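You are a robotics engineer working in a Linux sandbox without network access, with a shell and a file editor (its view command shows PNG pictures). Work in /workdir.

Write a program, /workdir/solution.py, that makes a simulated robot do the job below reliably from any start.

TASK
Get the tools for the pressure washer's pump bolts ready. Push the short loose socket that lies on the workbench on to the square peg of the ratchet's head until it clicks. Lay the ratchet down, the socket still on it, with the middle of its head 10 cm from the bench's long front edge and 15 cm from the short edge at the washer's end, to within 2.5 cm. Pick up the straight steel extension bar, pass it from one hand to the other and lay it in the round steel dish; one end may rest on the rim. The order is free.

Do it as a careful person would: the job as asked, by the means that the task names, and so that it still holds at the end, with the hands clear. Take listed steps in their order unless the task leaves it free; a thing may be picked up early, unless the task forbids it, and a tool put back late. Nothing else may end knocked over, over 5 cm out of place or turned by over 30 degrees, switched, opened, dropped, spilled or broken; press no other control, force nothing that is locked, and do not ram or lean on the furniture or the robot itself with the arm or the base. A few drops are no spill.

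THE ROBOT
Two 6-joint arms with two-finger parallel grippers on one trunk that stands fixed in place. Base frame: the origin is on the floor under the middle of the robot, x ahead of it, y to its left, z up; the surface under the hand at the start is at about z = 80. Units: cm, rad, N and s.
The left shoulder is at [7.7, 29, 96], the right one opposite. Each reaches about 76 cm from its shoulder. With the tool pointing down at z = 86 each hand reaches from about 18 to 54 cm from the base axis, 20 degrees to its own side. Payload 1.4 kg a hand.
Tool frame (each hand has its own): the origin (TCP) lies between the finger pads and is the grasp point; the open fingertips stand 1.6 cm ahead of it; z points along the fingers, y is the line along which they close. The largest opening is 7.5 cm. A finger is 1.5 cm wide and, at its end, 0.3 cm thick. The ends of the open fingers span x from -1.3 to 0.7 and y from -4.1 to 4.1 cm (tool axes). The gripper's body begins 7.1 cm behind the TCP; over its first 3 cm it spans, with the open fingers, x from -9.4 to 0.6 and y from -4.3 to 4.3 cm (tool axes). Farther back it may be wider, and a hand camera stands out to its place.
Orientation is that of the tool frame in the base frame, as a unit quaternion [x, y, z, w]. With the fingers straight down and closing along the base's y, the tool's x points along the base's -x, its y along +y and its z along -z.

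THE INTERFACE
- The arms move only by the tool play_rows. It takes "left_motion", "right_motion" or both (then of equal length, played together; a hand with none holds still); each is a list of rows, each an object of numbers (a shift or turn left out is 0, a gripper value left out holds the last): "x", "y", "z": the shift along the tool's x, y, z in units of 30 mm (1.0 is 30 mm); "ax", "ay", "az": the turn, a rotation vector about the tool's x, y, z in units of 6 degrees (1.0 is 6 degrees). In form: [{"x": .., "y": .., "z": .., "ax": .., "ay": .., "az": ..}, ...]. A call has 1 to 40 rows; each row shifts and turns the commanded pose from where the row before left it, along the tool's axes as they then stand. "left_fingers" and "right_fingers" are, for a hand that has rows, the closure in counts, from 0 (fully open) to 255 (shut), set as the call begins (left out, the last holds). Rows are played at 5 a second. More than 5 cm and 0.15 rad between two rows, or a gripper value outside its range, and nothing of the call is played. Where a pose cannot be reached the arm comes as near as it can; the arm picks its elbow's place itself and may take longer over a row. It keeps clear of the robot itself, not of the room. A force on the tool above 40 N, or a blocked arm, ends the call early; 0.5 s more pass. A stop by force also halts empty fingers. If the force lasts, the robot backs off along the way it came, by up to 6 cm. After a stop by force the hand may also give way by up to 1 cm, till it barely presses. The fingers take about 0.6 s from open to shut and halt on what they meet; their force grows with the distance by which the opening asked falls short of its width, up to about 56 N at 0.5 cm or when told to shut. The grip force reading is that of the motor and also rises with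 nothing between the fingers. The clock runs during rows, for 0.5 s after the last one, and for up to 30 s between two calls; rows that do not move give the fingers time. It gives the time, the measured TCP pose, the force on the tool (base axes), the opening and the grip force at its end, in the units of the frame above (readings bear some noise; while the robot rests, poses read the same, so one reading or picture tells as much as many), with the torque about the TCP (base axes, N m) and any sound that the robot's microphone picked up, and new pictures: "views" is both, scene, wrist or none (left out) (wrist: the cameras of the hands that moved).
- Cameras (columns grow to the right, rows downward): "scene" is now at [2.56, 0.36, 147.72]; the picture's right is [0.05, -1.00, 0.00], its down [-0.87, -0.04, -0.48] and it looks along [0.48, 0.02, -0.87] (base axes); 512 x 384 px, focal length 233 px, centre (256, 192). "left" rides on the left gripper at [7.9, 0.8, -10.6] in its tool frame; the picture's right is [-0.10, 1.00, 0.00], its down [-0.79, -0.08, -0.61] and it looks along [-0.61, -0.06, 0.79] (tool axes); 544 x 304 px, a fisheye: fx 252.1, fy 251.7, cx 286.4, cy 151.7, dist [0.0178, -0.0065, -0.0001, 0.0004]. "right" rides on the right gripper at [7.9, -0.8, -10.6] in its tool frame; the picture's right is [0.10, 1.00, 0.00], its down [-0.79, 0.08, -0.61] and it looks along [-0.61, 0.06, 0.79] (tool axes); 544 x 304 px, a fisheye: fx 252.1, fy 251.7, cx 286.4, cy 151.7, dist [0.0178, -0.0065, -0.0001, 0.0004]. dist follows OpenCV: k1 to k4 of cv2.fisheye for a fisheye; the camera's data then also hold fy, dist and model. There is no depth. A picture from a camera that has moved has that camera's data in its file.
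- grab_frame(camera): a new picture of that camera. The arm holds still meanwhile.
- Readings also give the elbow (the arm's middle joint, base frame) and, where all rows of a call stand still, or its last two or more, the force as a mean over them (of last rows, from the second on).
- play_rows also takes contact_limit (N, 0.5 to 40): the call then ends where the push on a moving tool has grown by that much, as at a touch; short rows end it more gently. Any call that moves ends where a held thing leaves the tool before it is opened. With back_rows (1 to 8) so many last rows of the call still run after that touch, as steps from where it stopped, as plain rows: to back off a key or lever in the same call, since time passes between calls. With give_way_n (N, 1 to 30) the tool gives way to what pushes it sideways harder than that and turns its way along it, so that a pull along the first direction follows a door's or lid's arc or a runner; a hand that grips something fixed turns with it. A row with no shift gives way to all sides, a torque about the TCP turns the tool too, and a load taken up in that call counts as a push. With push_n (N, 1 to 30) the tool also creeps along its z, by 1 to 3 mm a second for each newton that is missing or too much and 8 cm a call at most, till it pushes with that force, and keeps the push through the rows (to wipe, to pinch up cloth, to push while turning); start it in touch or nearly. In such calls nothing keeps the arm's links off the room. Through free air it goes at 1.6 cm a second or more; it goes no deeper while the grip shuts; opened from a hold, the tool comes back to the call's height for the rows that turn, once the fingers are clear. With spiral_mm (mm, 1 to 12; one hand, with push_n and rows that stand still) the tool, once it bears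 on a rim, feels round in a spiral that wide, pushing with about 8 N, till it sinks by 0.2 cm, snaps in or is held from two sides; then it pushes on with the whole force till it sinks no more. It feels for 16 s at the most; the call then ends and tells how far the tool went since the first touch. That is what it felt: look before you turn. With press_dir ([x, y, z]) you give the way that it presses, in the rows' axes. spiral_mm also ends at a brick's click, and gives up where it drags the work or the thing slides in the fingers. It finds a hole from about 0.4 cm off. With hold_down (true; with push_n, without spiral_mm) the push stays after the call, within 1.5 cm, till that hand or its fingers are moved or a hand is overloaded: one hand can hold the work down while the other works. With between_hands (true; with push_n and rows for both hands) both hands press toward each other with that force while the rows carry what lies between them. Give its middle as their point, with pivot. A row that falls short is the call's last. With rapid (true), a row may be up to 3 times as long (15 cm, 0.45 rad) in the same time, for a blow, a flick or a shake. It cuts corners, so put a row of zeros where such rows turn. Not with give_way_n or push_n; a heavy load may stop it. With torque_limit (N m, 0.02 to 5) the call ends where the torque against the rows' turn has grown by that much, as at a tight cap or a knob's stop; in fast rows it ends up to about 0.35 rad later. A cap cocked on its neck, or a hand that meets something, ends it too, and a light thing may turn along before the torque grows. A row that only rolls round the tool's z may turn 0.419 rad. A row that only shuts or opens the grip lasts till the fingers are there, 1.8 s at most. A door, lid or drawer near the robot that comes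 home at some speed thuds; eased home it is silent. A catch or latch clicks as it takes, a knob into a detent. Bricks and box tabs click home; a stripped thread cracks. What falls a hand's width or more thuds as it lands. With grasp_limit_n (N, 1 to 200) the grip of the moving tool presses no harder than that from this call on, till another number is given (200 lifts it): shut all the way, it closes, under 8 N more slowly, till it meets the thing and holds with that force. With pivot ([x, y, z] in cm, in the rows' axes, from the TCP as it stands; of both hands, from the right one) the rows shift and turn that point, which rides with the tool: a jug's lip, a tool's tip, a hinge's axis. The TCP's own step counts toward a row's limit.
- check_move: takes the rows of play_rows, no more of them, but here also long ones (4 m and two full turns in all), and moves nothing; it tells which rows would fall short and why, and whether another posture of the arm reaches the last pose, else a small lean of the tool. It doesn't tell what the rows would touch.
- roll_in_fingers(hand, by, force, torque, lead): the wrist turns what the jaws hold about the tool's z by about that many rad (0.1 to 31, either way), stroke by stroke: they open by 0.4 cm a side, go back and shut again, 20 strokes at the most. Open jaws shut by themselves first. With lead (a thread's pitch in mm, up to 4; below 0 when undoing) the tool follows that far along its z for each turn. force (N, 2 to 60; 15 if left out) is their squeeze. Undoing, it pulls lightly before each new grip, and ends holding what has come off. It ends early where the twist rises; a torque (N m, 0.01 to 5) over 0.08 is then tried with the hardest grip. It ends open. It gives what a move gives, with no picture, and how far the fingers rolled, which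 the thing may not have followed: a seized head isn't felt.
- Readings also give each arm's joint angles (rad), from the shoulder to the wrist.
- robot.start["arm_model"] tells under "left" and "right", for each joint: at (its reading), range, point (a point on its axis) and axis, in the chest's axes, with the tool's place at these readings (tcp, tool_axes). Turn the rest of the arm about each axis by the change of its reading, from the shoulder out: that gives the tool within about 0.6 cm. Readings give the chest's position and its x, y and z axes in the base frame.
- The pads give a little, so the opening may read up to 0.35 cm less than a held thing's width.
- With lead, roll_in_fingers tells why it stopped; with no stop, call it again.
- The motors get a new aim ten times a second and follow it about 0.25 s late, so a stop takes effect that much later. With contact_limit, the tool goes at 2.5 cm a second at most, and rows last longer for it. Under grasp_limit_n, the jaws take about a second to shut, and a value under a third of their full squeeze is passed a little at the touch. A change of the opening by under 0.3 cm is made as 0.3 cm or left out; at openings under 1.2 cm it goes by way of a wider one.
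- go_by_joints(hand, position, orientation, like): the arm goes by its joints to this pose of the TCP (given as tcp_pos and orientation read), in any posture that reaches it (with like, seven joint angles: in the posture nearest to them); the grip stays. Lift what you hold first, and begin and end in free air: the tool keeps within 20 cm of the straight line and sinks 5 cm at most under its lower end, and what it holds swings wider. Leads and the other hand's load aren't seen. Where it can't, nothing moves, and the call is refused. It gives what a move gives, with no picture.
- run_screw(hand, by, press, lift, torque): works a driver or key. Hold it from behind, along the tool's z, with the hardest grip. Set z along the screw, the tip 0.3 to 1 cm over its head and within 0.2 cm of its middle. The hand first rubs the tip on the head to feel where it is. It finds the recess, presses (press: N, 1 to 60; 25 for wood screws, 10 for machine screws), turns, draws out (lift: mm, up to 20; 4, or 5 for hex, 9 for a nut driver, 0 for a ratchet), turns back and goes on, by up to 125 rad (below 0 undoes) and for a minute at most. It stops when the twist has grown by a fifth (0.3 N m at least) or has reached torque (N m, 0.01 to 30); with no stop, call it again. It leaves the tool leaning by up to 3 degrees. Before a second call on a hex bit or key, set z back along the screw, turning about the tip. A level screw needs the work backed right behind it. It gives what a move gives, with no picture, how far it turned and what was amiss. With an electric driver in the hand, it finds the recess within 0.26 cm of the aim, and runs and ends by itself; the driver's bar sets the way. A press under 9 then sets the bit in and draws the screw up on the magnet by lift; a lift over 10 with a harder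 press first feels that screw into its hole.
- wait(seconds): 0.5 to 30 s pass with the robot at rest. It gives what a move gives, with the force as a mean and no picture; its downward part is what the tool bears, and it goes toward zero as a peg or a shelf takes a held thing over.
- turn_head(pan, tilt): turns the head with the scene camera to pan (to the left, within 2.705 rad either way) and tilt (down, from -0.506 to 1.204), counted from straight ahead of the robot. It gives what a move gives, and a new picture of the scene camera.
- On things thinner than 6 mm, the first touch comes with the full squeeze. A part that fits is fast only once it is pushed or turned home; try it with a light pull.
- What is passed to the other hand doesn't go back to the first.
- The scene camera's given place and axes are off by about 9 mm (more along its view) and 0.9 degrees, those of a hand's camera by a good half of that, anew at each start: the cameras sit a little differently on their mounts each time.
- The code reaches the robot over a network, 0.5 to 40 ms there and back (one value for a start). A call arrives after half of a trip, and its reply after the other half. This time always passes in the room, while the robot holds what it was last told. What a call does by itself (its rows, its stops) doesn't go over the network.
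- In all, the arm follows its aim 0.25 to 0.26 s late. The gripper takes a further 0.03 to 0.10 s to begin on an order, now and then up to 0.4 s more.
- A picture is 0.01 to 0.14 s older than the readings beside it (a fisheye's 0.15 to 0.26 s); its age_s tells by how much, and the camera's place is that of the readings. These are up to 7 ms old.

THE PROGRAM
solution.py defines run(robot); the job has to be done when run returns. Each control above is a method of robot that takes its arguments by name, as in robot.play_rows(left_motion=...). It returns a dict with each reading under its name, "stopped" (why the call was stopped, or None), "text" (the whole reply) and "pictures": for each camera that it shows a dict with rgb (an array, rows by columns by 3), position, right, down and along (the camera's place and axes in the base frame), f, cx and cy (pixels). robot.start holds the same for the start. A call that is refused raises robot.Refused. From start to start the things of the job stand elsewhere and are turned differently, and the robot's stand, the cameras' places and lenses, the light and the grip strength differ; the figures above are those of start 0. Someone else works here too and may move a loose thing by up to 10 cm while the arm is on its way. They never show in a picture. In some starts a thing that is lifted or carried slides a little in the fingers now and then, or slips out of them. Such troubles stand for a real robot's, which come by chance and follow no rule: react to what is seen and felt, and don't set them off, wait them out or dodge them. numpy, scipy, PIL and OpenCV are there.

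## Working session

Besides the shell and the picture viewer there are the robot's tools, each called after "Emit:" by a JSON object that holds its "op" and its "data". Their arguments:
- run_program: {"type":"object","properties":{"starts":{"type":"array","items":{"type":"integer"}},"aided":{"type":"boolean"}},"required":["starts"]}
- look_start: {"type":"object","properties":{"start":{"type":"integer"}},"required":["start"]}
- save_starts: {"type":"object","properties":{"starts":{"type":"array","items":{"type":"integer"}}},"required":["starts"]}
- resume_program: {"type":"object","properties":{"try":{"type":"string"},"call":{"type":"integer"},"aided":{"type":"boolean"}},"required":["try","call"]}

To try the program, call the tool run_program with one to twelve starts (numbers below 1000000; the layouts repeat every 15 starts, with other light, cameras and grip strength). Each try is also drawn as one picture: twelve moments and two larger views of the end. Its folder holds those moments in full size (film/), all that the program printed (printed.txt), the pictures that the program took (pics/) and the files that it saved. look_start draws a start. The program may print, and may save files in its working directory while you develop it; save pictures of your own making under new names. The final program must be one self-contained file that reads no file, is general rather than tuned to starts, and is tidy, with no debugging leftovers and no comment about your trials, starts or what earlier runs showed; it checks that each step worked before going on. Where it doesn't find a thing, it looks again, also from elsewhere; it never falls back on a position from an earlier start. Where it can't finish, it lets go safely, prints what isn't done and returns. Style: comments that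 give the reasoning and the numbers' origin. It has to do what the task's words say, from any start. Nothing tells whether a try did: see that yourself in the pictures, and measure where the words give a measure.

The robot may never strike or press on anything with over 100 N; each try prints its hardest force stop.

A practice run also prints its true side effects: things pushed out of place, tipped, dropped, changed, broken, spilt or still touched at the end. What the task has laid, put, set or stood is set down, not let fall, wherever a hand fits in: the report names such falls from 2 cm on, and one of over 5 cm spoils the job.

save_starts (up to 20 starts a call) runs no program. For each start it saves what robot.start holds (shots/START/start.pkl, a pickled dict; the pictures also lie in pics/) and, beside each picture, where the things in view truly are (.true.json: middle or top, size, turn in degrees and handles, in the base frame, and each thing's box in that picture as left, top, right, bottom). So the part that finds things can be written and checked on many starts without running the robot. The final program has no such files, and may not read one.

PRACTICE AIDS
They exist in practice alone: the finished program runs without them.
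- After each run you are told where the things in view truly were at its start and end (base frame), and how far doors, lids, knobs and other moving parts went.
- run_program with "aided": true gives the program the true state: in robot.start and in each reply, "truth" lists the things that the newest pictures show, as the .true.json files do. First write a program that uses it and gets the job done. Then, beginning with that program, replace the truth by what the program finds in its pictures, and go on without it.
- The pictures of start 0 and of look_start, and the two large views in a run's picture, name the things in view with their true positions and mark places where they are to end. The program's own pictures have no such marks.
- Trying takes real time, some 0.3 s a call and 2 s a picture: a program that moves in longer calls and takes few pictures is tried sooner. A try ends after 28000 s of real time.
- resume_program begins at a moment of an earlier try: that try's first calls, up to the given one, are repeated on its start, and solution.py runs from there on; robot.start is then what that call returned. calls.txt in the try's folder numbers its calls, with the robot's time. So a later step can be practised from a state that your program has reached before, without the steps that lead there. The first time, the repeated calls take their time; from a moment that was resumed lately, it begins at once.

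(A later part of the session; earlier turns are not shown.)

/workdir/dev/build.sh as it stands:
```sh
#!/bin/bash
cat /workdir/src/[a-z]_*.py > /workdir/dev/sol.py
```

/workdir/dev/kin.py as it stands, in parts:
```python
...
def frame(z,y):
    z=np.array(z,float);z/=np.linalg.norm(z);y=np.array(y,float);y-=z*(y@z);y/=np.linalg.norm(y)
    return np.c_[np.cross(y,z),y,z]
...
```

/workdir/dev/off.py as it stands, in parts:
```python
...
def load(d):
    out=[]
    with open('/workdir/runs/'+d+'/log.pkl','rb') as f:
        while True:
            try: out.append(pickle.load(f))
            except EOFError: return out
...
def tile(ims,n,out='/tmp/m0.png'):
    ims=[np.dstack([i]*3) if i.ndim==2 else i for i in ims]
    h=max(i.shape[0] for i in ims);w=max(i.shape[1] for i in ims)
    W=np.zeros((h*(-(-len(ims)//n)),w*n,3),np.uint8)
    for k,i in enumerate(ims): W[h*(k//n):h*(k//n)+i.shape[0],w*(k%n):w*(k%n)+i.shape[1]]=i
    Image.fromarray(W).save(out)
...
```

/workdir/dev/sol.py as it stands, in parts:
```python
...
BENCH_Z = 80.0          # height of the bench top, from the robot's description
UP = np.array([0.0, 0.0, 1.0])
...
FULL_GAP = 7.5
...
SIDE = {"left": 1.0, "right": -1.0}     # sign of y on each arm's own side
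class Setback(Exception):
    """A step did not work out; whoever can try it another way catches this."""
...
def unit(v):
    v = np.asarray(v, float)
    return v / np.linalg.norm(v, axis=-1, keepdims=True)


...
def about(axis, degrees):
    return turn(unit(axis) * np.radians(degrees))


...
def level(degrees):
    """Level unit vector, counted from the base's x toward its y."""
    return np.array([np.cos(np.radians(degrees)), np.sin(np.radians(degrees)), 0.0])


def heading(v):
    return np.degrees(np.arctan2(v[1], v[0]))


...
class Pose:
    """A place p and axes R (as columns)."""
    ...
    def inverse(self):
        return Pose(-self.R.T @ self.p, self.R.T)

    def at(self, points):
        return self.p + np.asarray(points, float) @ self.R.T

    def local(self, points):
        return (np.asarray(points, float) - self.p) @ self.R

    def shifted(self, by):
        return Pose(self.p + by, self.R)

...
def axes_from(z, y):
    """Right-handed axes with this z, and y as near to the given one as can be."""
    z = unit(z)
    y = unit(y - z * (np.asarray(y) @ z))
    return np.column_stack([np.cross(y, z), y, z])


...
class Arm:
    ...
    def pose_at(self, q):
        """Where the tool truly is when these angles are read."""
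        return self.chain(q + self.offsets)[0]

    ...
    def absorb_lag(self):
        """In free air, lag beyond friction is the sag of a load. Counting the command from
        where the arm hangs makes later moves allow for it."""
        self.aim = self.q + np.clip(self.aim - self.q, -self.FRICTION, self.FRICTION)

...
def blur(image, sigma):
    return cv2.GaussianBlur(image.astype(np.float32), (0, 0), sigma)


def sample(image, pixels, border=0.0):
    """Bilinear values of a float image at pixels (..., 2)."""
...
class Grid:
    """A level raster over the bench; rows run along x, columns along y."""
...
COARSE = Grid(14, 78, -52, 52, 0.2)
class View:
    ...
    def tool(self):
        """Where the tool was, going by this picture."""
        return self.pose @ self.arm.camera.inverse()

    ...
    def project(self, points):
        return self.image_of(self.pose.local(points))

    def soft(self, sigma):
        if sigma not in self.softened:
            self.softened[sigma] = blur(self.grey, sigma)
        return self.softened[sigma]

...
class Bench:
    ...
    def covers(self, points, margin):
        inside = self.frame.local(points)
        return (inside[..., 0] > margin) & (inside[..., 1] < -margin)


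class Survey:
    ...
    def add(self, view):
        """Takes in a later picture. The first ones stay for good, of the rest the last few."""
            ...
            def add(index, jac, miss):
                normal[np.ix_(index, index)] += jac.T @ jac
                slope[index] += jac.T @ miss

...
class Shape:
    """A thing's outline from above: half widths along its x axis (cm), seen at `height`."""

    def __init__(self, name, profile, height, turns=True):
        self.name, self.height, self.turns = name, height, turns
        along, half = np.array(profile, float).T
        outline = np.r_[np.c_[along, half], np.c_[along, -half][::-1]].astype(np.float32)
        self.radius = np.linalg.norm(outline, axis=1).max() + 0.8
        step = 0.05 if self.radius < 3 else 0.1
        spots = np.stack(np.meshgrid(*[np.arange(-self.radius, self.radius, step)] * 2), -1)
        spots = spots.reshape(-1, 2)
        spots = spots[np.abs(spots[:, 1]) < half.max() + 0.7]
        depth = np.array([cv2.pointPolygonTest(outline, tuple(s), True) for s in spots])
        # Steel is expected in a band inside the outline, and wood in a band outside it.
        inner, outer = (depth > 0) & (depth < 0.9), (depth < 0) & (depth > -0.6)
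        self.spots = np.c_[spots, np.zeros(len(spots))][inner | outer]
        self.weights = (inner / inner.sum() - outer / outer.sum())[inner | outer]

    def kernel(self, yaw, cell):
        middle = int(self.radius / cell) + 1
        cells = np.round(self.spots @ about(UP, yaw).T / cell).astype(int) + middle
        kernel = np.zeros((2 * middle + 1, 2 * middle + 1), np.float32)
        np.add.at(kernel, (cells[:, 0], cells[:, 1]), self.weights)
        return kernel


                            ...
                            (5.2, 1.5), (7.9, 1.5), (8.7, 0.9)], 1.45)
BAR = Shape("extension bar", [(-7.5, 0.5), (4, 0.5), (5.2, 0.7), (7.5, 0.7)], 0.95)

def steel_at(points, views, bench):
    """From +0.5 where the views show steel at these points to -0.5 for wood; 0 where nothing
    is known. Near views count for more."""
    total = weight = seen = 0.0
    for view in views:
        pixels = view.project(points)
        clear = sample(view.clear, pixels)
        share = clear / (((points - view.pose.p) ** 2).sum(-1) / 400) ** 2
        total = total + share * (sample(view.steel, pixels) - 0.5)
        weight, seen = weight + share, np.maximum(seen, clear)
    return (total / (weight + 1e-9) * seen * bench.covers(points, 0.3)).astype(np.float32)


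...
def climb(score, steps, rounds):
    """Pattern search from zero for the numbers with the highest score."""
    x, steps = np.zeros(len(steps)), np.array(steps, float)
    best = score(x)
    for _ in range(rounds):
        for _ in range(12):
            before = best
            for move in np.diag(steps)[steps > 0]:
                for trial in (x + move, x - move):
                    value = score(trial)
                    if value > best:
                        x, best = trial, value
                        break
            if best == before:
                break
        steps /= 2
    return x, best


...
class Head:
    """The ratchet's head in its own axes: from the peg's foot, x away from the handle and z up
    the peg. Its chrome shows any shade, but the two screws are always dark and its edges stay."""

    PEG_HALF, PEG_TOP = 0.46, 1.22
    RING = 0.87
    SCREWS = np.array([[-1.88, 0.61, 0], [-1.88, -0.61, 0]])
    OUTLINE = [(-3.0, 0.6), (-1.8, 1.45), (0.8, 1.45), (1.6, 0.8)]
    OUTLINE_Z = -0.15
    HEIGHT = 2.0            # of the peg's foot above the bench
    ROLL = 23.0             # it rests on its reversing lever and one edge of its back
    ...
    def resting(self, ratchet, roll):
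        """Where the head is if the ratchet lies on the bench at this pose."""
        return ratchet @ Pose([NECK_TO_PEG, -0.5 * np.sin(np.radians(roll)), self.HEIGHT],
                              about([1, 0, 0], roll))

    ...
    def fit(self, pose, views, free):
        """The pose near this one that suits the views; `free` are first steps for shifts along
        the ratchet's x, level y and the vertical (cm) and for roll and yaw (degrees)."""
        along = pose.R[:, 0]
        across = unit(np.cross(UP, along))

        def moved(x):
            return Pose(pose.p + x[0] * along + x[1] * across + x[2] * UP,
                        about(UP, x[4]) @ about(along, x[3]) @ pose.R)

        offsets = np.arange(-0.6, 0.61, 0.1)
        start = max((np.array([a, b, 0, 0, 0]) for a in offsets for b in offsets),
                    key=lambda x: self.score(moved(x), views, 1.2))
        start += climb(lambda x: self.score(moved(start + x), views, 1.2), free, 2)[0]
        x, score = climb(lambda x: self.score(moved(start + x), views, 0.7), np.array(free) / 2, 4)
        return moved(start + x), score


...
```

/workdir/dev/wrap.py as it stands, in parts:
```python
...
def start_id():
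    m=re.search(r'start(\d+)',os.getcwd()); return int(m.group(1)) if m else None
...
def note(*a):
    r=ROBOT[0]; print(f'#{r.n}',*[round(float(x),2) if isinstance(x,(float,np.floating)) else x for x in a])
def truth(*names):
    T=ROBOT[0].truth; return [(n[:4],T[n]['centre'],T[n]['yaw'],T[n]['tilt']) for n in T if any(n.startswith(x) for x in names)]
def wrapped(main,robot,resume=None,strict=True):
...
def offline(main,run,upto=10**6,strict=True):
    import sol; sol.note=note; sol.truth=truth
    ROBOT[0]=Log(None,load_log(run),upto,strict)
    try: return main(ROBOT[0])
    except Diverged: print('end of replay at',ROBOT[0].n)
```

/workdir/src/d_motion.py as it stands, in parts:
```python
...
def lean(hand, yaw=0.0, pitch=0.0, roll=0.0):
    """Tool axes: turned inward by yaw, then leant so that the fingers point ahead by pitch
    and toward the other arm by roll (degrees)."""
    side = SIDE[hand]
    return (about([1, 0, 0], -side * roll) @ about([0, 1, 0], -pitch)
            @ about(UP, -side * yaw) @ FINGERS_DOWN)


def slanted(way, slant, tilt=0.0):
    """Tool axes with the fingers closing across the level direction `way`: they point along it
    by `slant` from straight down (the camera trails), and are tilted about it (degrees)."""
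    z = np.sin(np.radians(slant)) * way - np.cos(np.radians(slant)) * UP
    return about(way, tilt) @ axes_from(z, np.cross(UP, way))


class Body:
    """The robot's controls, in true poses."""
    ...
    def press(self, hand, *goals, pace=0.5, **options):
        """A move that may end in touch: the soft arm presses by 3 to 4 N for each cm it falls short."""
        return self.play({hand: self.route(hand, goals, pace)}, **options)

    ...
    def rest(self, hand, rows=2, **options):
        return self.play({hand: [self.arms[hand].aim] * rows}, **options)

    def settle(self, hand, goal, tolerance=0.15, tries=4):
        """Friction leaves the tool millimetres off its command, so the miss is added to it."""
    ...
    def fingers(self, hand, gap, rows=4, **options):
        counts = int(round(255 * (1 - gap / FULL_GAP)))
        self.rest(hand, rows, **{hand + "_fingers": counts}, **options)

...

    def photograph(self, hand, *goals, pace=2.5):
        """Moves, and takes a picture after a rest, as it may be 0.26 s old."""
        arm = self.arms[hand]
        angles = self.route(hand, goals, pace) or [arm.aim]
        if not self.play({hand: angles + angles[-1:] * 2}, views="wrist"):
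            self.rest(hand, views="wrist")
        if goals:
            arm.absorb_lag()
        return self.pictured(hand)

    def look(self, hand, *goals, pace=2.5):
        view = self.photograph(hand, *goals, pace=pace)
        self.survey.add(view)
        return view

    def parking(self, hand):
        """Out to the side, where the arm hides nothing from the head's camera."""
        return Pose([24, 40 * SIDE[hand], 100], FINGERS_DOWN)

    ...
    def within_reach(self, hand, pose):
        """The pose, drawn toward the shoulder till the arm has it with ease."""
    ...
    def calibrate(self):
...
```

```bash
cd /workdir && cat > src/c_things.py <<'E'


# ---------------------------------------------------------------- finding things

class Shape:
    """A thing's outline from above: half widths along its x axis (cm), seen at `height`.
    `top` is its greatest height, and `least` the score under which a match is not believed."""

    def __init__(self, name, profile, height, top, least, turns=True):
        self.name, self.height, self.top, self.least, self.turns = name, height, top, least, turns
        along, half = np.array(profile, float).T
        outline = np.r_[np.c_[along, half], np.c_[along, -half][::-1]].astype(np.float32)
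        self.hull = np.array([(x, y, z) for x, y in outline for z in (0, top)])
        self.radius = np.linalg.norm(outline, axis=1).max() + 0.8
        step = 0.05 if self.radius < 3 else 0.1
        spots = np.stack(np.meshgrid(*[np.arange(-self.radius, self.radius, step)] * 2), -1)
        spots = spots.reshape(-1, 2)
        spots = spots[np.abs(spots[:, 1]) < half.max() + 0.7]
        depth = np.array([cv2.pointPolygonTest(outline, tuple(s), True) for s in spots])
        # Steel is expected in a band inside the outline, and wood in a band outside it.
        inner, outer = (depth > 0) & (depth < 0.9), (depth < 0) & (depth > -0.6)
        self.spots = np.c_[spots, np.zeros(len(spots))][inner | outer]
        self.weights = (inner / inner.sum() - outer / outer.sum())[inner | outer]
        self.filling = np.c_[spots, np.zeros(len(spots))][depth > 0][::23]

    def kernel(self, yaw, cell):
        middle = int(self.radius / cell) + 1
        cells = np.round(self.spots @ about(UP, yaw).T / cell).astype(int) + middle
        kernel = np.zeros((2 * middle + 1, 2 * middle + 1), np.float32)
        np.add.at(kernel, (cells[:, 0], cells[:, 1]), self.weights)
        return kernel


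def disc(radius):
    return [(-radius * np.cos(a), radius * np.sin(a)) for a in np.linspace(0, np.pi, 25)]


# Sizes are those of 3/8 inch drive tools, as measured in calibrated pictures. The ratchet's x
# runs from the middle of its neck, which is about its balance point, toward the head; the bar's
# from its middle toward the thick end.
SOCKET_LENGTH, SOCKET_WIDTH = 2.7, 1.86
NECK_TO_PEG, NECK_HEIGHT, NECK_WIDTH = 7.08, 1.2, 1.15
BAR_LENGTH, BAR_HEIGHT, BAR_WIDTH = 15.0, 0.7, 1.25
DISH_RADIUS, DISH_HEIGHT = 7.35, 4.2
SOCKET = Shape("socket", disc(0.88), SOCKET_LENGTH, SOCKET_LENGTH, 0.5, turns=False)
DISH = Shape("dish", disc(DISH_RADIUS), DISH_HEIGHT, DISH_HEIGHT, 0.4, turns=False)
RATCHET = Shape("ratchet", [(-10.9, 0.55), (-8, 0.8), (-3.3, 0.8), (-2.2, 0.5), (3.7, 0.5),
                            (5.2, 1.5), (7.9, 1.5), (8.7, 0.9)], 1.45, 3.0, 0.5)
BAR = Shape("extension bar", [(-7.5, 0.5), (4, 0.5), (5.2, 0.7), (7.5, 0.7)], 0.95, 1.7, 0.45)


def climb(score, steps, rounds):
    """Pattern search from zero for the numbers with the highest score."""
    x, steps = np.zeros(len(steps)), np.array(steps, float)
    best = score(x)
    for _ in range(rounds):
        for _ in range(12):
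            before = best
            for move in np.diag(steps)[steps > 0]:
                for trial in (x + move, x - move):
                    value = score(trial)
                    if value > best:
                        x, best = trial, value
                        break
            if best == before:
                break
        steps /= 2
    return x, best


class Finder:
    """Looks for steel shapes on the wood, in views from which the known things are blanked."""

    def __init__(self, views, bench, known):
        self.views, self.bench, self.masks = views, bench, []
        for view in views:
            mask = view.clear.copy()
            for shape, pose in known.items():
                pixels = view.project(pose.at(shape.hull)).round().astype(np.int32)
                cv2.fillConvexPoly(mask, cv2.convexHull(pixels), 0)
            self.masks.append(mask)

    def steel_at(self, points):
        """From +0.5 where the views show steel at these points to -0.5 for wood; 0 where nothing
        is known. Near views count for more."""
        total = weight = seen = 0.0
        for view, mask in zip(self.views, self.masks):
            pixels = view.project(points)
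            clear = sample(mask, pixels)
            share = clear / (((points - view.pose.p) ** 2).sum(-1) / 400) ** 2
            total = total + share * (sample(view.steel, pixels) - 0.5)
            weight, seen = weight + share, np.maximum(seen, clear)
        return (total / (weight + 1e-9) * seen * self.bench.covers(points, 0.3)).astype(np.float32)

    def search(self, shape, allowed):
        """The best place for a shape among the allowed cells of the coarse grid: (pose, score),
        a perfect match scoring 1."""
        steel = self.steel_at(COARSE.points + shape.height * UP)
        best, pose = -np.inf, None
        for yaw in range(0, 360, 3) if shape.turns else [0]:
            score = cv2.filter2D(steel, -1, shape.kernel(yaw, COARSE.cell),
                                 borderType=cv2.BORDER_CONSTANT)
            score[~allowed] = -1
            cell = np.unravel_index(score.argmax(), score.shape)
            if score[cell] > best:
                best, pose = score[cell], Pose(COARSE.place(cell), about(UP, yaw))
        return self.refine(shape, pose)

    def refine(self, shape, pose):
        reach = shape.radius + 2
        grid = Grid(pose.p[0] - reach, pose.p[0] + reach, pose.p[1] - reach, pose.p[1] + reach, 0.07)
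        steel = blur(self.steel_at(grid.points + shape.height * UP), 1.0)

        def moved(x):
            return pose @ Pose([x[0], x[1], 0], about(UP, x[2]))

        x, score = climb(lambda x: sample(steel, grid.pixels(moved(x).at(shape.spots))) @ shape.weights,
                         [0.3, 0.3, 2.0 * shape.turns], 5)
        return moved(x), score


def contrast(view, points, outward, sigma):
    """How much brighter the view is just outward of these points than just inward of them."""
    here = view.project(points)
    across = (0.7 + 0.5 * sigma) * unit(view.project(points + 0.05 * outward) - here)
    sides = sample(view.soft(sigma), np.array([here + across, here - across]))
    return sides[0] - sides[1]


def fit_socket(view, socket):
    """Slides an upright socket (origin at its foot, z up its axis) across its axis till its top,
    which is always dark, meets the one in the view: (pose, score)."""
    outward = np.array([level(a) for a in range(0, 360, 6)])
    rim = SOCKET_WIDTH / 2 * outward + SOCKET_LENGTH * UP

    def score(x, sigma):
        points = socket.at(rim + [x[0], x[1], 0])
        return np.tanh(contrast(view, points, outward @ socket.R.T, sigma) / 0.5).mean()

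    offsets = np.arange(-0.6, 0.61, 0.1)
    start = max((np.array([a, b]) for a in offsets for b in offsets), key=lambda x: score(x, 1.2))
    x, best = climb(lambda x: score(start + x, 0.7), [0.05, 0.05], 4)
    return socket @ Pose([*(start + x), 0]), best


class Head:
    """The ratchet's head in its own axes: from the peg's foot, x away from the handle and z up
    the peg. Its chrome shows any shade, but the two screws are always dark and its edges stay."""

    PEG_HALF, PEG_TOP = 0.46, 1.1
    RING = 0.87
    SCREWS = np.array([[-1.88, 0.61, 0], [-1.88, -0.61, 0]])
    OUTLINE = [(-3.0, 0.6), (-1.8, 1.45), (0.8, 1.45), (1.6, 0.8)]
    OUTLINE_Z = -0.15
    MIDDLE = np.array([-0.7, 0, -0.7])
    HEIGHT = 2.0            # of the peg's foot above the bench
    ROLL = 23.0             # it rests on its reversing lever and one edge of its back

    def __init__(self):
        half, top = self.PEG_HALF, self.PEG_TOP
        corners = [(half, half), (-half, half), (-half, -half), (half, -half)]
        lines = [((*a, top), (*b, top), 8) for a, b in zip(corners, corners[1:] + corners[:1])]
        lines += [((*a, 0.25), (*a, top), 6) for a in corners]
        ring = [(*(self.RING * level(a))[:2], 0) for a in range(0, 361, 15)]
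        lines += [(a, b, 1) for a, b in zip(ring, ring[1:])]
        rim = [(x, y, self.OUTLINE_Z) for x, y in self.OUTLINE]
        rim += [(x, -y, z) for x, y, z in rim[::-1]]
        lines += [(a, b, 4) for a, b in zip(rim, rim[1:])]
        self.edges = np.concatenate([np.linspace(a, b, 2 * n + 1)[1::2] for a, b, n in lines])
        self.ways = np.concatenate([np.tile(unit(np.subtract(b, a)), (n, 1)) for a, b, n in lines])
        circle = np.array([level(a) for a in range(0, 360, 45)])
        self.dots = self.SCREWS[:, None] + 0.07 * circle
        self.halos = self.SCREWS[:, None] + 0.33 * circle

    def resting(self, ratchet, roll):
        """Where the head is if the ratchet lies on the bench at this pose."""
        return ratchet @ Pose([NECK_TO_PEG, -0.5 * np.sin(np.radians(roll)), self.HEIGHT],
                              about([1, 0, 0], roll))

    def score(self, pose, views, sigma):
        total = 0.0
        for view in views:
            grey = view.soft(sigma)
            pixels = view.project(pose.at(np.r_[self.edges, self.edges + 0.1 * self.ways]))
            here, way = pixels[:len(self.edges)], unit(pixels[len(self.edges):] - pixels[:len(self.edges)])
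            across = (0.7 + 0.5 * sigma) * way[:, ::-1] * [1, -1]
            sides = sample(grey, np.array([here + across, here - across]))
            edges = np.tanh(np.abs(sides[0] - sides[1]) / 0.35) * sample(view.clear, here)
            pixels = view.project(pose.at(np.array([self.halos, self.dots])))
            halos, dots = sample(grey, pixels)
            darkness = np.sort(halos, 1)[:, :5].mean(1) - dots.mean(1)
            screws = np.tanh(darkness / 0.6) * sample(view.clear, pixels[1, :, 0])
            total += edges.mean() + screws.mean()
        return total / len(views)

    def fit(self, pose, views, free, within=0.6):
        """The pose near this one that suits the views; `free` are first steps for shifts along
        the ratchet's x, level y and the vertical (cm) and for roll and yaw (degrees)."""
        along = pose.R[:, 0]
        across = unit(np.cross(UP, along))

        def moved(x):
            return Pose(pose.p + x[0] * along + x[1] * across + x[2] * UP,
                        about(UP, x[4]) @ about(along, x[3]) @ pose.R)

        offsets = np.arange(-within, within + 0.01, 0.1)
        start = max((np.array([a, b, 0, 0, 0]) for a in offsets for b in offsets),
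                    key=lambda x: self.score(moved(x), views, 1.2))
        start += climb(lambda x: self.score(moved(start + x), views, 1.2), free, 2)[0]
        x, score = climb(lambda x: self.score(moved(start + x), views, 0.7), np.array(free) / 2, 4)
        return moved(start + x), score

    def follow(self, pose, view):
        """Shifts the head in its own plane till the screw nearer the camera meets the darkest
        dot about it. That one stays in sight when the socket and the fingers hide the rest."""
        k = np.argmin(np.linalg.norm(pose.at(self.SCREWS) - view.pose.p, axis=1))

        def darkness(shifts, sigma):
            points = np.array([self.halos[k], self.dots[k]]) + shifts[..., None, None, :]
            greys = sample(view.soft(sigma), view.project(pose.at(points)))
            return np.sort(greys[..., 0, :], -1)[..., :6].mean(-1) - greys[..., 1, :].mean(-1)

        shifts = np.stack(np.meshgrid(*[np.arange(-0.5, 0.51, 0.02)] * 2, [0.0]), -1).reshape(-1, 3)
        values = darkness(shifts, 0.7)
        return pose @ Pose(shifts[values.argmax()]), values.max()


HEAD = Head()
E
cat > src/e_job.py <<'E'


# ---------------------------------------------------------------- the job

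TRAVEL_Z = BENCH_Z + 9.5    # fingertips and camera then pass 3 cm over the tallest thing, the dish


def over_bench(point, axes, gap, margin):
    """The tool's pose with its z through the point and its lowest fingertip `margin` over the bench."""
    corners = np.array([[x, s * (gap / 2 + 0.3), 1.6] for x in (-0.6, 0.6) for s in (-1, 1)])
    height = BENCH_Z + margin - (corners @ axes.T)[:, 2].min()
    return Pose(point + (height - point[2]) / axes[2, 2] * axes[:, 2], axes)


class Job:
    def __init__(self, robot):
        self.body = Body(robot)
        self.arms = self.body.arms
        self.places = {}    # shape -> where it was last seen lying
        self.held = {}      # hand -> (shape, its pose in the tool frame)

    @property
    def bench(self):
        return self.body.survey.bench

    # -------------------------------------------------------- getting about

    def over(self, hand, goal):
        """Goals that take the hand up, across and down to this one."""
        now = self.arms[hand].pose
        raised = [self.body.within_reach(hand, pose.shifted((TRAVEL_Z - pose.p[2]) * UP))
                  for pose in (now, goal) if pose.p[2] < TRAVEL_Z - 1]
        return [*raised, goal]

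    def park(self, hand):
        self.body.move(hand, *self.over(hand, self.body.parking(hand)), pace=3.0)

    def easiest(self, hand, choices, enough=0.2):
        """The first of these (pose, ...) that the arm has with ease, there and 4 cm higher,
        or else the least strained."""
        best, most = None, 0.0
        for choice in choices:
            ease = self.arms[hand].ease(choice[0], choice[0].shifted(4 * UP))
            if ease >= enough:
                return choice
            if ease > most:
                best, most = choice, ease
        if best is None:
            raise Setback(f"the {hand} hand cannot reach it")
        return best

    def clearance(self, points, leaving=()):
        """How far these points keep, seen from above, from the things that lie about."""
        things = [pose.at(shape.filling) for shape, pose in self.places.items() if shape not in leaving]
        if not things:
            return np.inf
        gaps = np.reshape(points, (-1, 1, 3))[..., :2] - np.concatenate(things)[:, :2]
        return np.linalg.norm(gaps, axis=-1).min()

    def spots_about(self, wish):
        """Spots well inside the bench's near half, the nearest to the wished one first."""
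        spots = [self.bench.place(depth, width) for depth in range(6, 19) for width in range(12, 60)]
        return sorted(spots, key=lambda spot: np.linalg.norm((spot - wish) * [1.5, 1, 0]))

    # -------------------------------------------------------- looking

    def finder(self, views, shape):
        return Finder(views, self.bench, {s: p for s, p in self.places.items() if s is not shape})

    def working_area(self):
        """Cells of the bench within 62 cm of a shoulder: beyond that no grasp points downward."""
        away = [np.linalg.norm((COARSE.points - arm.points[0])[..., :2], axis=-1)
                for arm in self.arms.values()]
        return self.bench.covers(COARSE.points, 0.0) & (np.min(away, 0) < 62)

    def take_stock(self, views):
        """Finds what lies about. The larger things go first, as the smaller fit into their parts."""
        self.places = {}
        for shape in (DISH, RATCHET, BAR, SOCKET):
            if all(shape is not held for held, _ in self.held.values()):
                pose, score = self.finder(views, shape).search(shape, self.working_area())
                note("stock", shape.name, pose.p, heading(pose.R[:, 0]), score)
                if score > shape.least:
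                    self.places[shape] = pose

    def vantage(self, hand, point, distance):
        """A pose from which the point is seen from above, just clear of the fingertips."""
        yaw = -SIDE[hand] * heading(point - self.arms[hand].points[0])
        choices = []
        for pitch in (10, 20, 30, 40):
            axes = slanted(level(-SIDE[hand] * 0.7 * yaw), pitch)
            choices.append([Pose(point - axes @ [1.5, 0, distance], axes)])
        return self.body.within_reach(hand, next(
            (c[0] for c in choices if self.arms[hand].ease(c[0]) > 0.2), choices[-1][0]))

    def locate(self, shape, hand):
        """Looks at a thing from close by, and follows it if it has been moved."""
        for _ in range(4):
            if shape not in self.places:
                raise Setback(f"the {shape.name} is not to be seen")
            last = self.places.pop(shape)
            view = self.body.look(hand, *self.over(hand, self.vantage(hand, last.p, 5 + shape.radius)))
            near = np.linalg.norm(COARSE.points - last.p, axis=-1) < 13
            pose, score = self.finder([view], shape).search(shape, near & self.working_area())
            note("locate", shape.name, pose.p, heading(pose.R[:, 0]), score, truth(shape.name))
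            if score > shape.least:
                self.places[shape] = pose
                if np.linalg.norm(pose.p - last.p) < 2.5:
                    return pose
        raise Setback(f"the {shape.name} does not keep still")

    # -------------------------------------------------------- taking and leaving

    def holds(self, hand, width):
        """The pads give, so the opening reads up to 0.35 cm under the width."""
        return width - 0.4 < self.arms[hand].gap < width + 0.6

    def check_hold(self, hand, width):
        if not self.holds(hand, width):
            shape, _ = self.held.pop(hand)
            raise Setback(f"the {shape.name} has slipped from the {hand} hand")

    def grasp(self, hand, shape, grip, gap, width, bearing=0.0):
        """Takes a thing at the tool pose `grip`, after a last look from just above it.
        With `bearing` (cm) the fingertips bear on the bench while they shut."""
        body, place = self.body, self.places[shape]
        view = body.look(hand, *self.over(hand, grip.shifted(3 * UP)))
        seen, score = self.finder([view], shape).refine(shape, place)
        shift = seen.local(grip.p) - place.local(grip.p)
        note("grasp", shape.name, "shift", shift, score, truth(shape.name))
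        if score < 0.6 * shape.least or np.linalg.norm(shift) > 1.5:
            raise Setback(f"the {shape.name} has been moved")
        if shape.turns:
            shift[0] = 0        # seen along its length, only the way across is well measured
        grip = grip.shifted(-place.R @ shift)
        self.places[shape] = place.shifted(-place.R @ shift)
        body.fingers(hand, gap, rows=2)
        body.move(hand, grip.shifted(0.5 * UP), pace=1.0)
        miss = body.settle(hand, grip)
        if bearing:
            body.press(hand, self.arms[hand].pose_at(self.arms[hand].aim).shifted(-bearing * UP))
        body.fingers(hand, 0, rows=6)
        note("grasped", miss, self.arms[hand].gap, self.arms[hand].pose.p - grip.p, truth(shape.name))
        if not self.holds(hand, width):
            self.let_go(hand, gap)
            raise Setback(f"the {hand} hand missed the {shape.name}")
        self.held[hand] = shape, self.arms[hand].pose.inverse() @ self.places.pop(shape)

    def lift(self, hand, by):
        """A load stretches the soft arm before it leaves the bench, so the rise is checked."""
        arm = self.arms[hand]
        goal = arm.pose.shifted(by * UP)
        self.body.press(hand, goal, pace=1.0)
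        self.body.settle(hand, goal, tolerance=0.6, tries=3)
        arm.absorb_lag()

    def set_down(self, hand, goal, sink):
        """Lowers the tool to the goal, and its command `sink` cm on, so that the bench takes the load."""
        arm = self.arms[hand]
        self.body.move(hand, goal.shifted(1.0 * UP), pace=1.0)
        self.body.settle(hand, goal.shifted(1.0 * UP), tolerance=0.3, tries=2)
        self.body.press(hand, arm.pose_at(arm.aim).shifted(-(1.0 + sink) * UP))
        note("set down", hand, arm.pose.p - goal.p, arm.force)

    def let_go(self, hand, gap):
        """Opens just enough, draws the fingers out upward, and only then opens fully."""
        body, arm = self.body, self.arms[hand]
        self.held.pop(hand, None)
        body.fingers(hand, gap, rows=5)
        arm.absorb_lag()
        start = arm.pose
        away = unit(UP - start.R[:, 2])
        body.move(hand, start.shifted(2 * away), body.within_reach(hand, start.shifted(5 * away)), pace=1.0)
        body.fingers(hand, FULL_GAP, rows=2)

    # -------------------------------------------------------- socket and ratchet

    def take_socket(self):
        body, arm = self.body, self.arms["right"]
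        place = self.locate(SOCKET, "right")
        way = self.bench.frame.R[:, 0]
        grip, = self.easiest("right", ([Pose(place.p + 2.45 * UP, slanted(way, slant))]
                                       for slant in range(0, 36, 4)), enough=0.1)
        self.grasp("right", SOCKET, grip, 4.0, SOCKET_WIDTH)
        view = body.look("right")
        # The flat pads set it straight one way; the other way it stands as it stood.
        up = unit(view.tool.R[2] * [1, 0, 1])
        foot = view.tool.local(view.tool.at(self.held["right"][1].p * [1, 0, 1]) * [1, 1, 0] + BENCH_Z * UP)
        seen, score = fit_socket(view, view.tool @ Pose(foot, axes_from(up, [0, 1, 0])))
        self.held["right"] = SOCKET, view.tool.inverse() @ seen
        note("socket in hand", self.held["right"][1].p, up, score, view.tool.R[2], view.tool.p - arm.pose.p)

    def carry_socket_aside(self):
        """It waits just over the bench, out of the left hand's way."""
        body, arm, in_hand = self.body, self.arms["right"], self.held["right"][1]
        now = arm.pose @ in_hand
        wish = self.bench.place(10, 40)
        for spot in self.spots_about(wish):
            goal = arm.pose.shifted(spot - now.p)
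            if self.clearance(spot) > 4 and arm.ease(goal, goal.shifted(3 * UP)) > 0.1:
                break
        self.lift("right", 1.0)
        body.move("right", goal.shifted(1.0 * UP), pace=1.0)
        self.check_hold("right", SOCKET_WIDTH)

    def take_ratchet(self):
        place = self.locate(RATCHET, "left")
        neck, way = place.at([NECK_TO_PEG - 8.7, 0, NECK_HEIGHT]), place.R[:, 0]
        grip, = self.easiest("left", ([over_bench(neck, slanted(way, 35, tilt), 2.8, 0.15)]
                                      for tilt in (14, 22, 30, 5, -5)))
        self.grasp("left", RATCHET, grip, 2.8, NECK_WIDTH)
        # It rolls back by some 5 degrees as the fingers take it up.
        self.head_in_hand = HEAD.resting(self.held["left"][1], HEAD.ROLL - 5)

    def hold_head_ready(self):
        """Holds the head on the bench where the right hand works with ease, the peg leaning to it."""
        body, left, right = self.body, self.arms["left"], self.arms["right"]
        for spot in self.spots_about(self.bench.place(8, 31)):
            axes = self.bench.frame.R @ about(UP, -78)
            lying = Pose(spot - NECK_TO_PEG * axes[:, 0], axes)
            head = HEAD.resting(lying, 12)
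            goal = head @ self.head_in_hand.inverse()
            if (self.clearance(lying.at(RATCHET.filling)) > 4 and left.ease(goal) > 0.2
                    and right.ease(self.socket_at(head, [0, 0, 3])) > 0.2):
                break
        self.lift("left", 1.5)
        body.move("left", goal.shifted(1.5 * UP), pace=1.0)
        self.check_hold("left", NECK_WIDTH)
        self.set_down("left", goal, 2.2)
        self.check_hold("left", NECK_WIDTH)
        note("work place", head.p, (left.pose @ self.head_in_hand).p, truth("ratchet"))

    def socket_at(self, head, foot):
        """The right tool's pose with the socket's foot at this point of the head, square to the peg."""
        return head @ Pose(foot, about(UP, 90)) @ self.held["right"][1].inverse()

    def find_head(self):
        body, views = self.body, []
        head = self.arms["left"].pose @ self.head_in_hand
        self.lift("right", 3.0)
        for spot, yaw, pitch in (([2, 0, 6], 35, 15), ([1.5, 0, 6.5], 12, 8)):
            axes = lean("right", yaw, pitch)
            views.append(body.look("right", body.within_reach("right", Pose(head.p - axes @ spot, axes)), pace=1.5))
        self.check_hold("right", SOCKET_WIDTH)
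        found, score = HEAD.fit(head, views, [0.1, 0.1, 0.1, 3, 2], 1.2)
        note("head", head.p, found.p, score, "roll", np.degrees(np.arcsin(found.R[2, 1])), heading(found.R[:, 0]),
             heading(self.bench.frame.R[:, 0]), truth("ratchet"))
        self.head_in_hand = self.arms["left"].pose.inverse() @ found
        return found

    def seek_hole(self, head, target, start):
        """Sets the socket on the peg's top at `start` and slides it toward `target` (both from
        the peg's axis) by what the camera sees. Gives the head's pose and how deep it has sunk."""
        body, arm = self.body, self.arms["right"]
        top, depth = HEAD.PEG_TOP, 1.1
        body.move("right", self.socket_at(head, [*start, top + 1.5]), pace=1.0)
        hover = self.socket_at(head, [*start, top + 0.6])
        body.move("right", hover, pace=0.6)
        body.settle("right", hover, tolerance=0.1, tries=3)
        command = head.local((arm.pose_at(arm.aim) @ self.held["right"][1]).p) - [0, 0, 0.6 + depth]
        landed, sunk, way = None, 0.0, None
        for step in range(12):
            view = body.photograph("right", self.socket_at(head if landed is None else landed, command),
                                   pace=0.3, touching=True)
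            self.check_hold("right", SOCKET_WIDTH)
            socket, rim = fit_socket(view, arm.pose @ self.held["right"][1])
            slid = (arm.pose @ self.held["right"][1]).local(socket.p)
            socket = arm.pose @ self.held["right"][1]
            if landed is None:
                landed = head
                # The touch tells the peg's height better than the pictures; the head is moved
                # along the line of sight, so as to stay where it is seen.
                sight = head.p - view.pose.p
                rise = head.local(socket.p)[2] - top
                head = head.shifted(sight * rise / (sight @ head.R[:, 2]))
                note("landed", rise, socket.p)
            head, dark = HEAD.follow(head, view)
            foot = head.local(socket.p)
            sunk = top - foot[2]
            miss = np.asarray(target) - foot[:2]
            note("slide", command, "foot", foot, "dark", dark, "slid", slid, rim, "F", arm.force, truth("socket")[0][1])
            way = unit(miss) if way is None else way
            if sunk > 0.17 or miss @ way < -0.12:
                break
            command[:2] += (0.5 if step == 0 else 0.25) * unit(miss + 0.1 * way)
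        return head, sunk

    def push_home(self, head):
        """Pushes along the peg, harder as long as the socket is well on it. True at the click."""
        body, arm, in_hand = self.body, self.arms["right"], self.held["right"][1]
        body.press("right", arm.pose.shifted(-1.0 * head.R[:, 2]))
        clicked, way = False, (-in_hand.R[:, 2]).tolist()
        for force in (10, 20, 26, 32):
            body.rest("right", 15, push_n=force, press_dir=way)
            sunk = HEAD.PEG_TOP - head.local((arm.pose @ in_hand).p)[2]
            note("push", force, sunk, arm.force, truth("socket", "ratchet"))
            clicked = "snap" in body.reply.get("heard", "")
            if clicked or sunk < 0.35:
                break
        body.rest("right", 20, push_n=1, press_dir=way)
        arm.aim = arm.q
        note("eased", arm.force)
        return clicked

    def fit_socket_on(self):
        self.take_socket()
        self.carry_socket_aside()
        self.take_ratchet()
        self.hold_head_ready()
        head = self.find_head()
        for k, aside in enumerate((0, 0.1, -0.1, 0, 0.2, -0.2)):
            head, sunk = self.seek_hole(head, [0, aside], [0, aside + 0.25 * (-1) ** k])
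            if sunk > 0.17 and self.push_home(head):
                self.let_go("right", 3.5)
                self.park("right")
                return
        raise Setback("the socket does not go on to the peg")

    def lay_ratchet(self):
        body = self.body
        # The handle points at the bench's corner: only so is all of it on the bench.
        axes = self.bench.frame.R @ about(UP, -60)
        head = HEAD.resting(Pose(np.zeros(3), axes), HEAD.ROLL)
        head = head.shifted((self.bench.place(10, 15) - head.at(HEAD.MIDDLE)) * [1, 1, 0] + BENCH_Z * UP)
        goal = head @ self.head_in_hand.inverse()
        self.arms["left"].absorb_lag()
        self.lift("left", 1.5)
        body.move("left", goal.shifted(1.5 * UP), pace=1.0)
        self.check_hold("left", NECK_WIDTH)
        self.set_down("left", goal, 1.5)
        self.places[RATCHET] = self.arms["left"].pose @ self.held["left"][1]
        self.places[RATCHET] = Pose(self.places[RATCHET].p * [1, 1, 0] + BENCH_Z * UP, axes)
        self.let_go("left", 3.0)
        place = self.locate(RATCHET, "left")
        note("laid", self.bench.frame.local(HEAD.resting(place, HEAD.ROLL).at(HEAD.MIDDLE)), truth("socket", "ratchet"))

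    # -------------------------------------------------------- extension bar

    def take_bar(self):
        """The left hand takes the end nearer to it. Where its reach is short it comes askew,
        and the shutting fingers swing the light bar into line."""
        place, arm = self.locate(BAR, "left"), self.arms["left"]
        along = place.R[:, 0] * np.sign(place.R[:, 0] @ (place.p - arm.points[0]))
        point = place.p - 3.7 * along + BAR_HEIGHT * UP
        outward = np.sign(np.cross(along, point - arm.points[0])[2])
        choices = []
        for slant, askew, tilt in ((30, 0, 0), (30, 12, 0), (35, 20, 0), (35, 28, 0), (40, 30, 0),
                                   (42, 32, 8), (45, 35, 15), (45, 35, 25)):
            axes = slanted(about(UP, outward * askew) @ along, slant, outward * tilt)
            choices.append((over_bench(point, axes, 2.8 + askew / 25, 0.1), 2.8 + askew / 25, askew, slant, tilt))
        grip, gap, askew, slant, tilt = self.easiest("left", choices)
        note("bar grip", slant, askew, tilt, arm.ease(grip))
        self.grasp("left", BAR, grip, gap, BAR_WIDTH, bearing=0.6)
        # From here on the bar's x runs from the left hand's end to the free one.
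        way = unit(np.cross(arm.pose.R[:, 1], UP))
        middle = arm.pose.at(arm.pose.local(point) * [1, 0, 1]) + 3.7 * way
        self.held["left"] = BAR, arm.pose.inverse() @ Pose(middle, axes_from(UP, np.cross(UP, way)))

    def pass_bar(self):
        body, left, right = self.body, self.arms["left"], self.arms["right"]
        way = -self.bench.frame.R[:, 1]
        bar = Pose(self.bench.place(8, 32, 7.5), about(way, 10) @ axes_from(UP, np.cross(UP, way)))
        start = left.pose
        body.press("left", start.shifted([0, 0, 2.5]) , pace=0.7)
        goal = bar @ self.held["left"][1].inverse()
        body.move("left", body.within_reach("left", start.shifted(6 * UP)), goal, pace=1.2)
        self.check_hold("left", BAR_WIDTH)
        bar = left.pose @ self.held["left"][1]
        note("bar offered", bar.p, truth("ext"))
        axes = bar.R @ slanted(np.array([-1.0, 0, 0]), 40)
        grip = Pose(bar.at([3.5, 0, 0]), axes)
        body.look("right", grip.shifted(-6 * axes[:, 2]))
        body.fingers("right", 4.5, rows=2)
        body.move("right", grip, pace=1.0)
        body.settle("right", grip)
        body.fingers("right", 0, rows=6, views="both")
        note("both", right.gap, left.gap, right.force, left.force, truth("ext"))
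        if not self.holds("right", BAR_WIDTH):
            raise Setback("the right hand missed the bar")
        # For the right hand the bar's x runs from its own end to the free one.
        self.held["right"] = BAR, Pose([0, 0, 0], slanted(np.array([1.0, 0, 0]), 40).T) @ Pose([3.5, 0, 0])
        self.let_go("left", 4.5)
        self.check_hold("right", BAR_WIDTH)
        self.park("left")

    def lay_bar(self):
        body, arm = self.body, self.arms["right"]
        dish = self.locate(DISH, "right")
        way = level(0.5 * heading(dish.p - arm.points[0]))
        axes = axes_from(UP, np.cross(UP, way)) @ about([0, 1, 0], 19)
        bar = Pose(dish.p + 3.8 * way + 0.9 * UP - BAR_LENGTH / 2 * axes[:, 0], axes)
        goal = bar @ self.held["right"][1].inverse()
        note("dish goal", goal.p, arm.ease(goal))
        body.move("right", goal.shifted(5.5 * UP), pace=1.5)
        self.check_hold("right", BAR_WIDTH)
        self.set_down("right", goal, 1.0)
        body.photograph("right")
        note(truth("ext", "steel"))
        self.let_go("right", 3.0)
        body.look("right", self.vantage("right", dish.p, 13))
        note(truth("ext", "steel"))
        self.park("right")

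    def do(self):
        self.body.calibrate()
        self.take_stock(self.body.survey.views)
        self.fit_socket_on()
        self.lay_ratchet()
        self.take_bar()
        self.pass_bar()
        self.lay_bar()
E
python3 - <<'E'
p='/workdir/src/d_motion.py'; s=open(p).read()
s=s.replace('''    def photograph(self, hand, *goals, pace=2.5):''','''    def photograph(self, hand, *goals, pace=2.5, touching=False):''').replace('''        if goals:
            arm.absorb_lag()''','''        if goals and not touching:
            arm.absorb_lag()''')
open(p,'w').write(s)
E
dev/build.sh
cat > dev/go.sh <<'E'
#!/bin/bash
# go.sh [run call [strict]] : writes the dev solution.py
/workdir/dev/build.sh
if [ -n "$1" ]; then R="('$1'.replace('*',str(start_id())),$2)"; else R=None; fi
cat > /workdir/solution.py <<F
import sys; sys.path.insert(0,'/workdir/dev')
from sol import *
from wrap import *
def run(robot): wrapped(lambda r: Job(r).do(),robot,$R,${3:-True})
F
E
chmod +x dev/go.sh; dev/go.sh '021_start*' 16
cat > /tmp/a.py <<'E'
import sys; sys.path.insert(0,'/workdir/dev')
from sol import *
from wrap import *
offline(lambda r: Job(r).do(),'021_start44')
E
time python3 /tmp/a.py
```

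```text
#16 stock dish [ 54.02 -16.94  80.  ] 0.0 0.66
#16 stock ratchet [51.32  7.74 80.  ] -90.5 0.69
#16 stock extension bar [ 37.47 -18.82  80.  ] -4.13 0.6
#16 stock socket [40.   0.2 80. ] 0.0 0.83
end of replay at 17
real	0m20.072s
user	0m19.841s
sys	0m0.591s
```

Emit:
{"op": "resume_program", "data": {"try": "021_start44", "call": 16, "aided": true}}

```text
start 44: the program ran to its end; ended at 271 s after 118 calls; force stops 0; side effects: ratchet is still touched; socket is still touched; picture: runs/022_start44/film.png
truly, at the start (base frame, cm): ratchet middle [51.2, 8.6, 81.6], turned -90.0 degrees; workbench top [73.2, -47.4, 80.0], turned -90.0 degrees; extension bar middle [36.8, -18.8, 80.7], turned -91.0 degrees; steel parts dish middle [54.0, -17.0, 82.1], turned -90.0 degrees; socket middle [40.0, 0.0, 81.3], turned -90.0 degrees; right washer wheel middle [73.5, -16.4, 95.3], turned to 0.0 degrees (shut 0.0, open 360.0)
truly, at the end (base frame, cm): ratchet middle [39.8, 3.8, 81.6], turned -78.0 degrees; workbench top [73.2, -47.4, 80.0], turned -90.0 degrees; extension bar middle [36.8, -18.8, 80.7], turned -91.0 degrees; steel parts dish middle [54.0, -17.0, 82.1], turned -90.0 degrees; socket middle [40.8, -4.4, 84.5], turned -80.0 degrees; pump bolt middle [69.5, 13.8, 80.6], turned -138.0 degrees; right washer wheel middle [73.5, -16.4, 95.3], turned to 0.0 degrees (shut 0.0, open 360.0); pump bolt middle [78.2, 16.8, 80.6], turned 30.0 degrees
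truly, parts that move: right washer wheel turns from 0 (shut) to 360 (open) degrees: 0 at the start, 0 to 0 on the way, 0 at the end; old pump inlet nut turns from 0 (shut) to 360 (open) degrees: -0 at the start, -0 to -0 on the way, -0 at the end; right engine lug slides from 0 (shut) to 0 (open) mm: 0 at the start, 0 to 0 on the way, 0 at the end
apped(lambda r: Job(r).do(),robot,('021_start*'.replace('*',str(start_id())),16),True)
                                      ~~~~~~~~~^^
  File "/workdir/dev/sol.py", line 1350, in do
    self.fit_socket_on()
    ~~~~~~~~~~~~~~~~~~^^
  File "/workdir/dev/sol.py", line 1260, in fit_socket_on
    raise Setback("the socket does not go on to the peg")
sol.Setback: the socket does not go on to the peg
```

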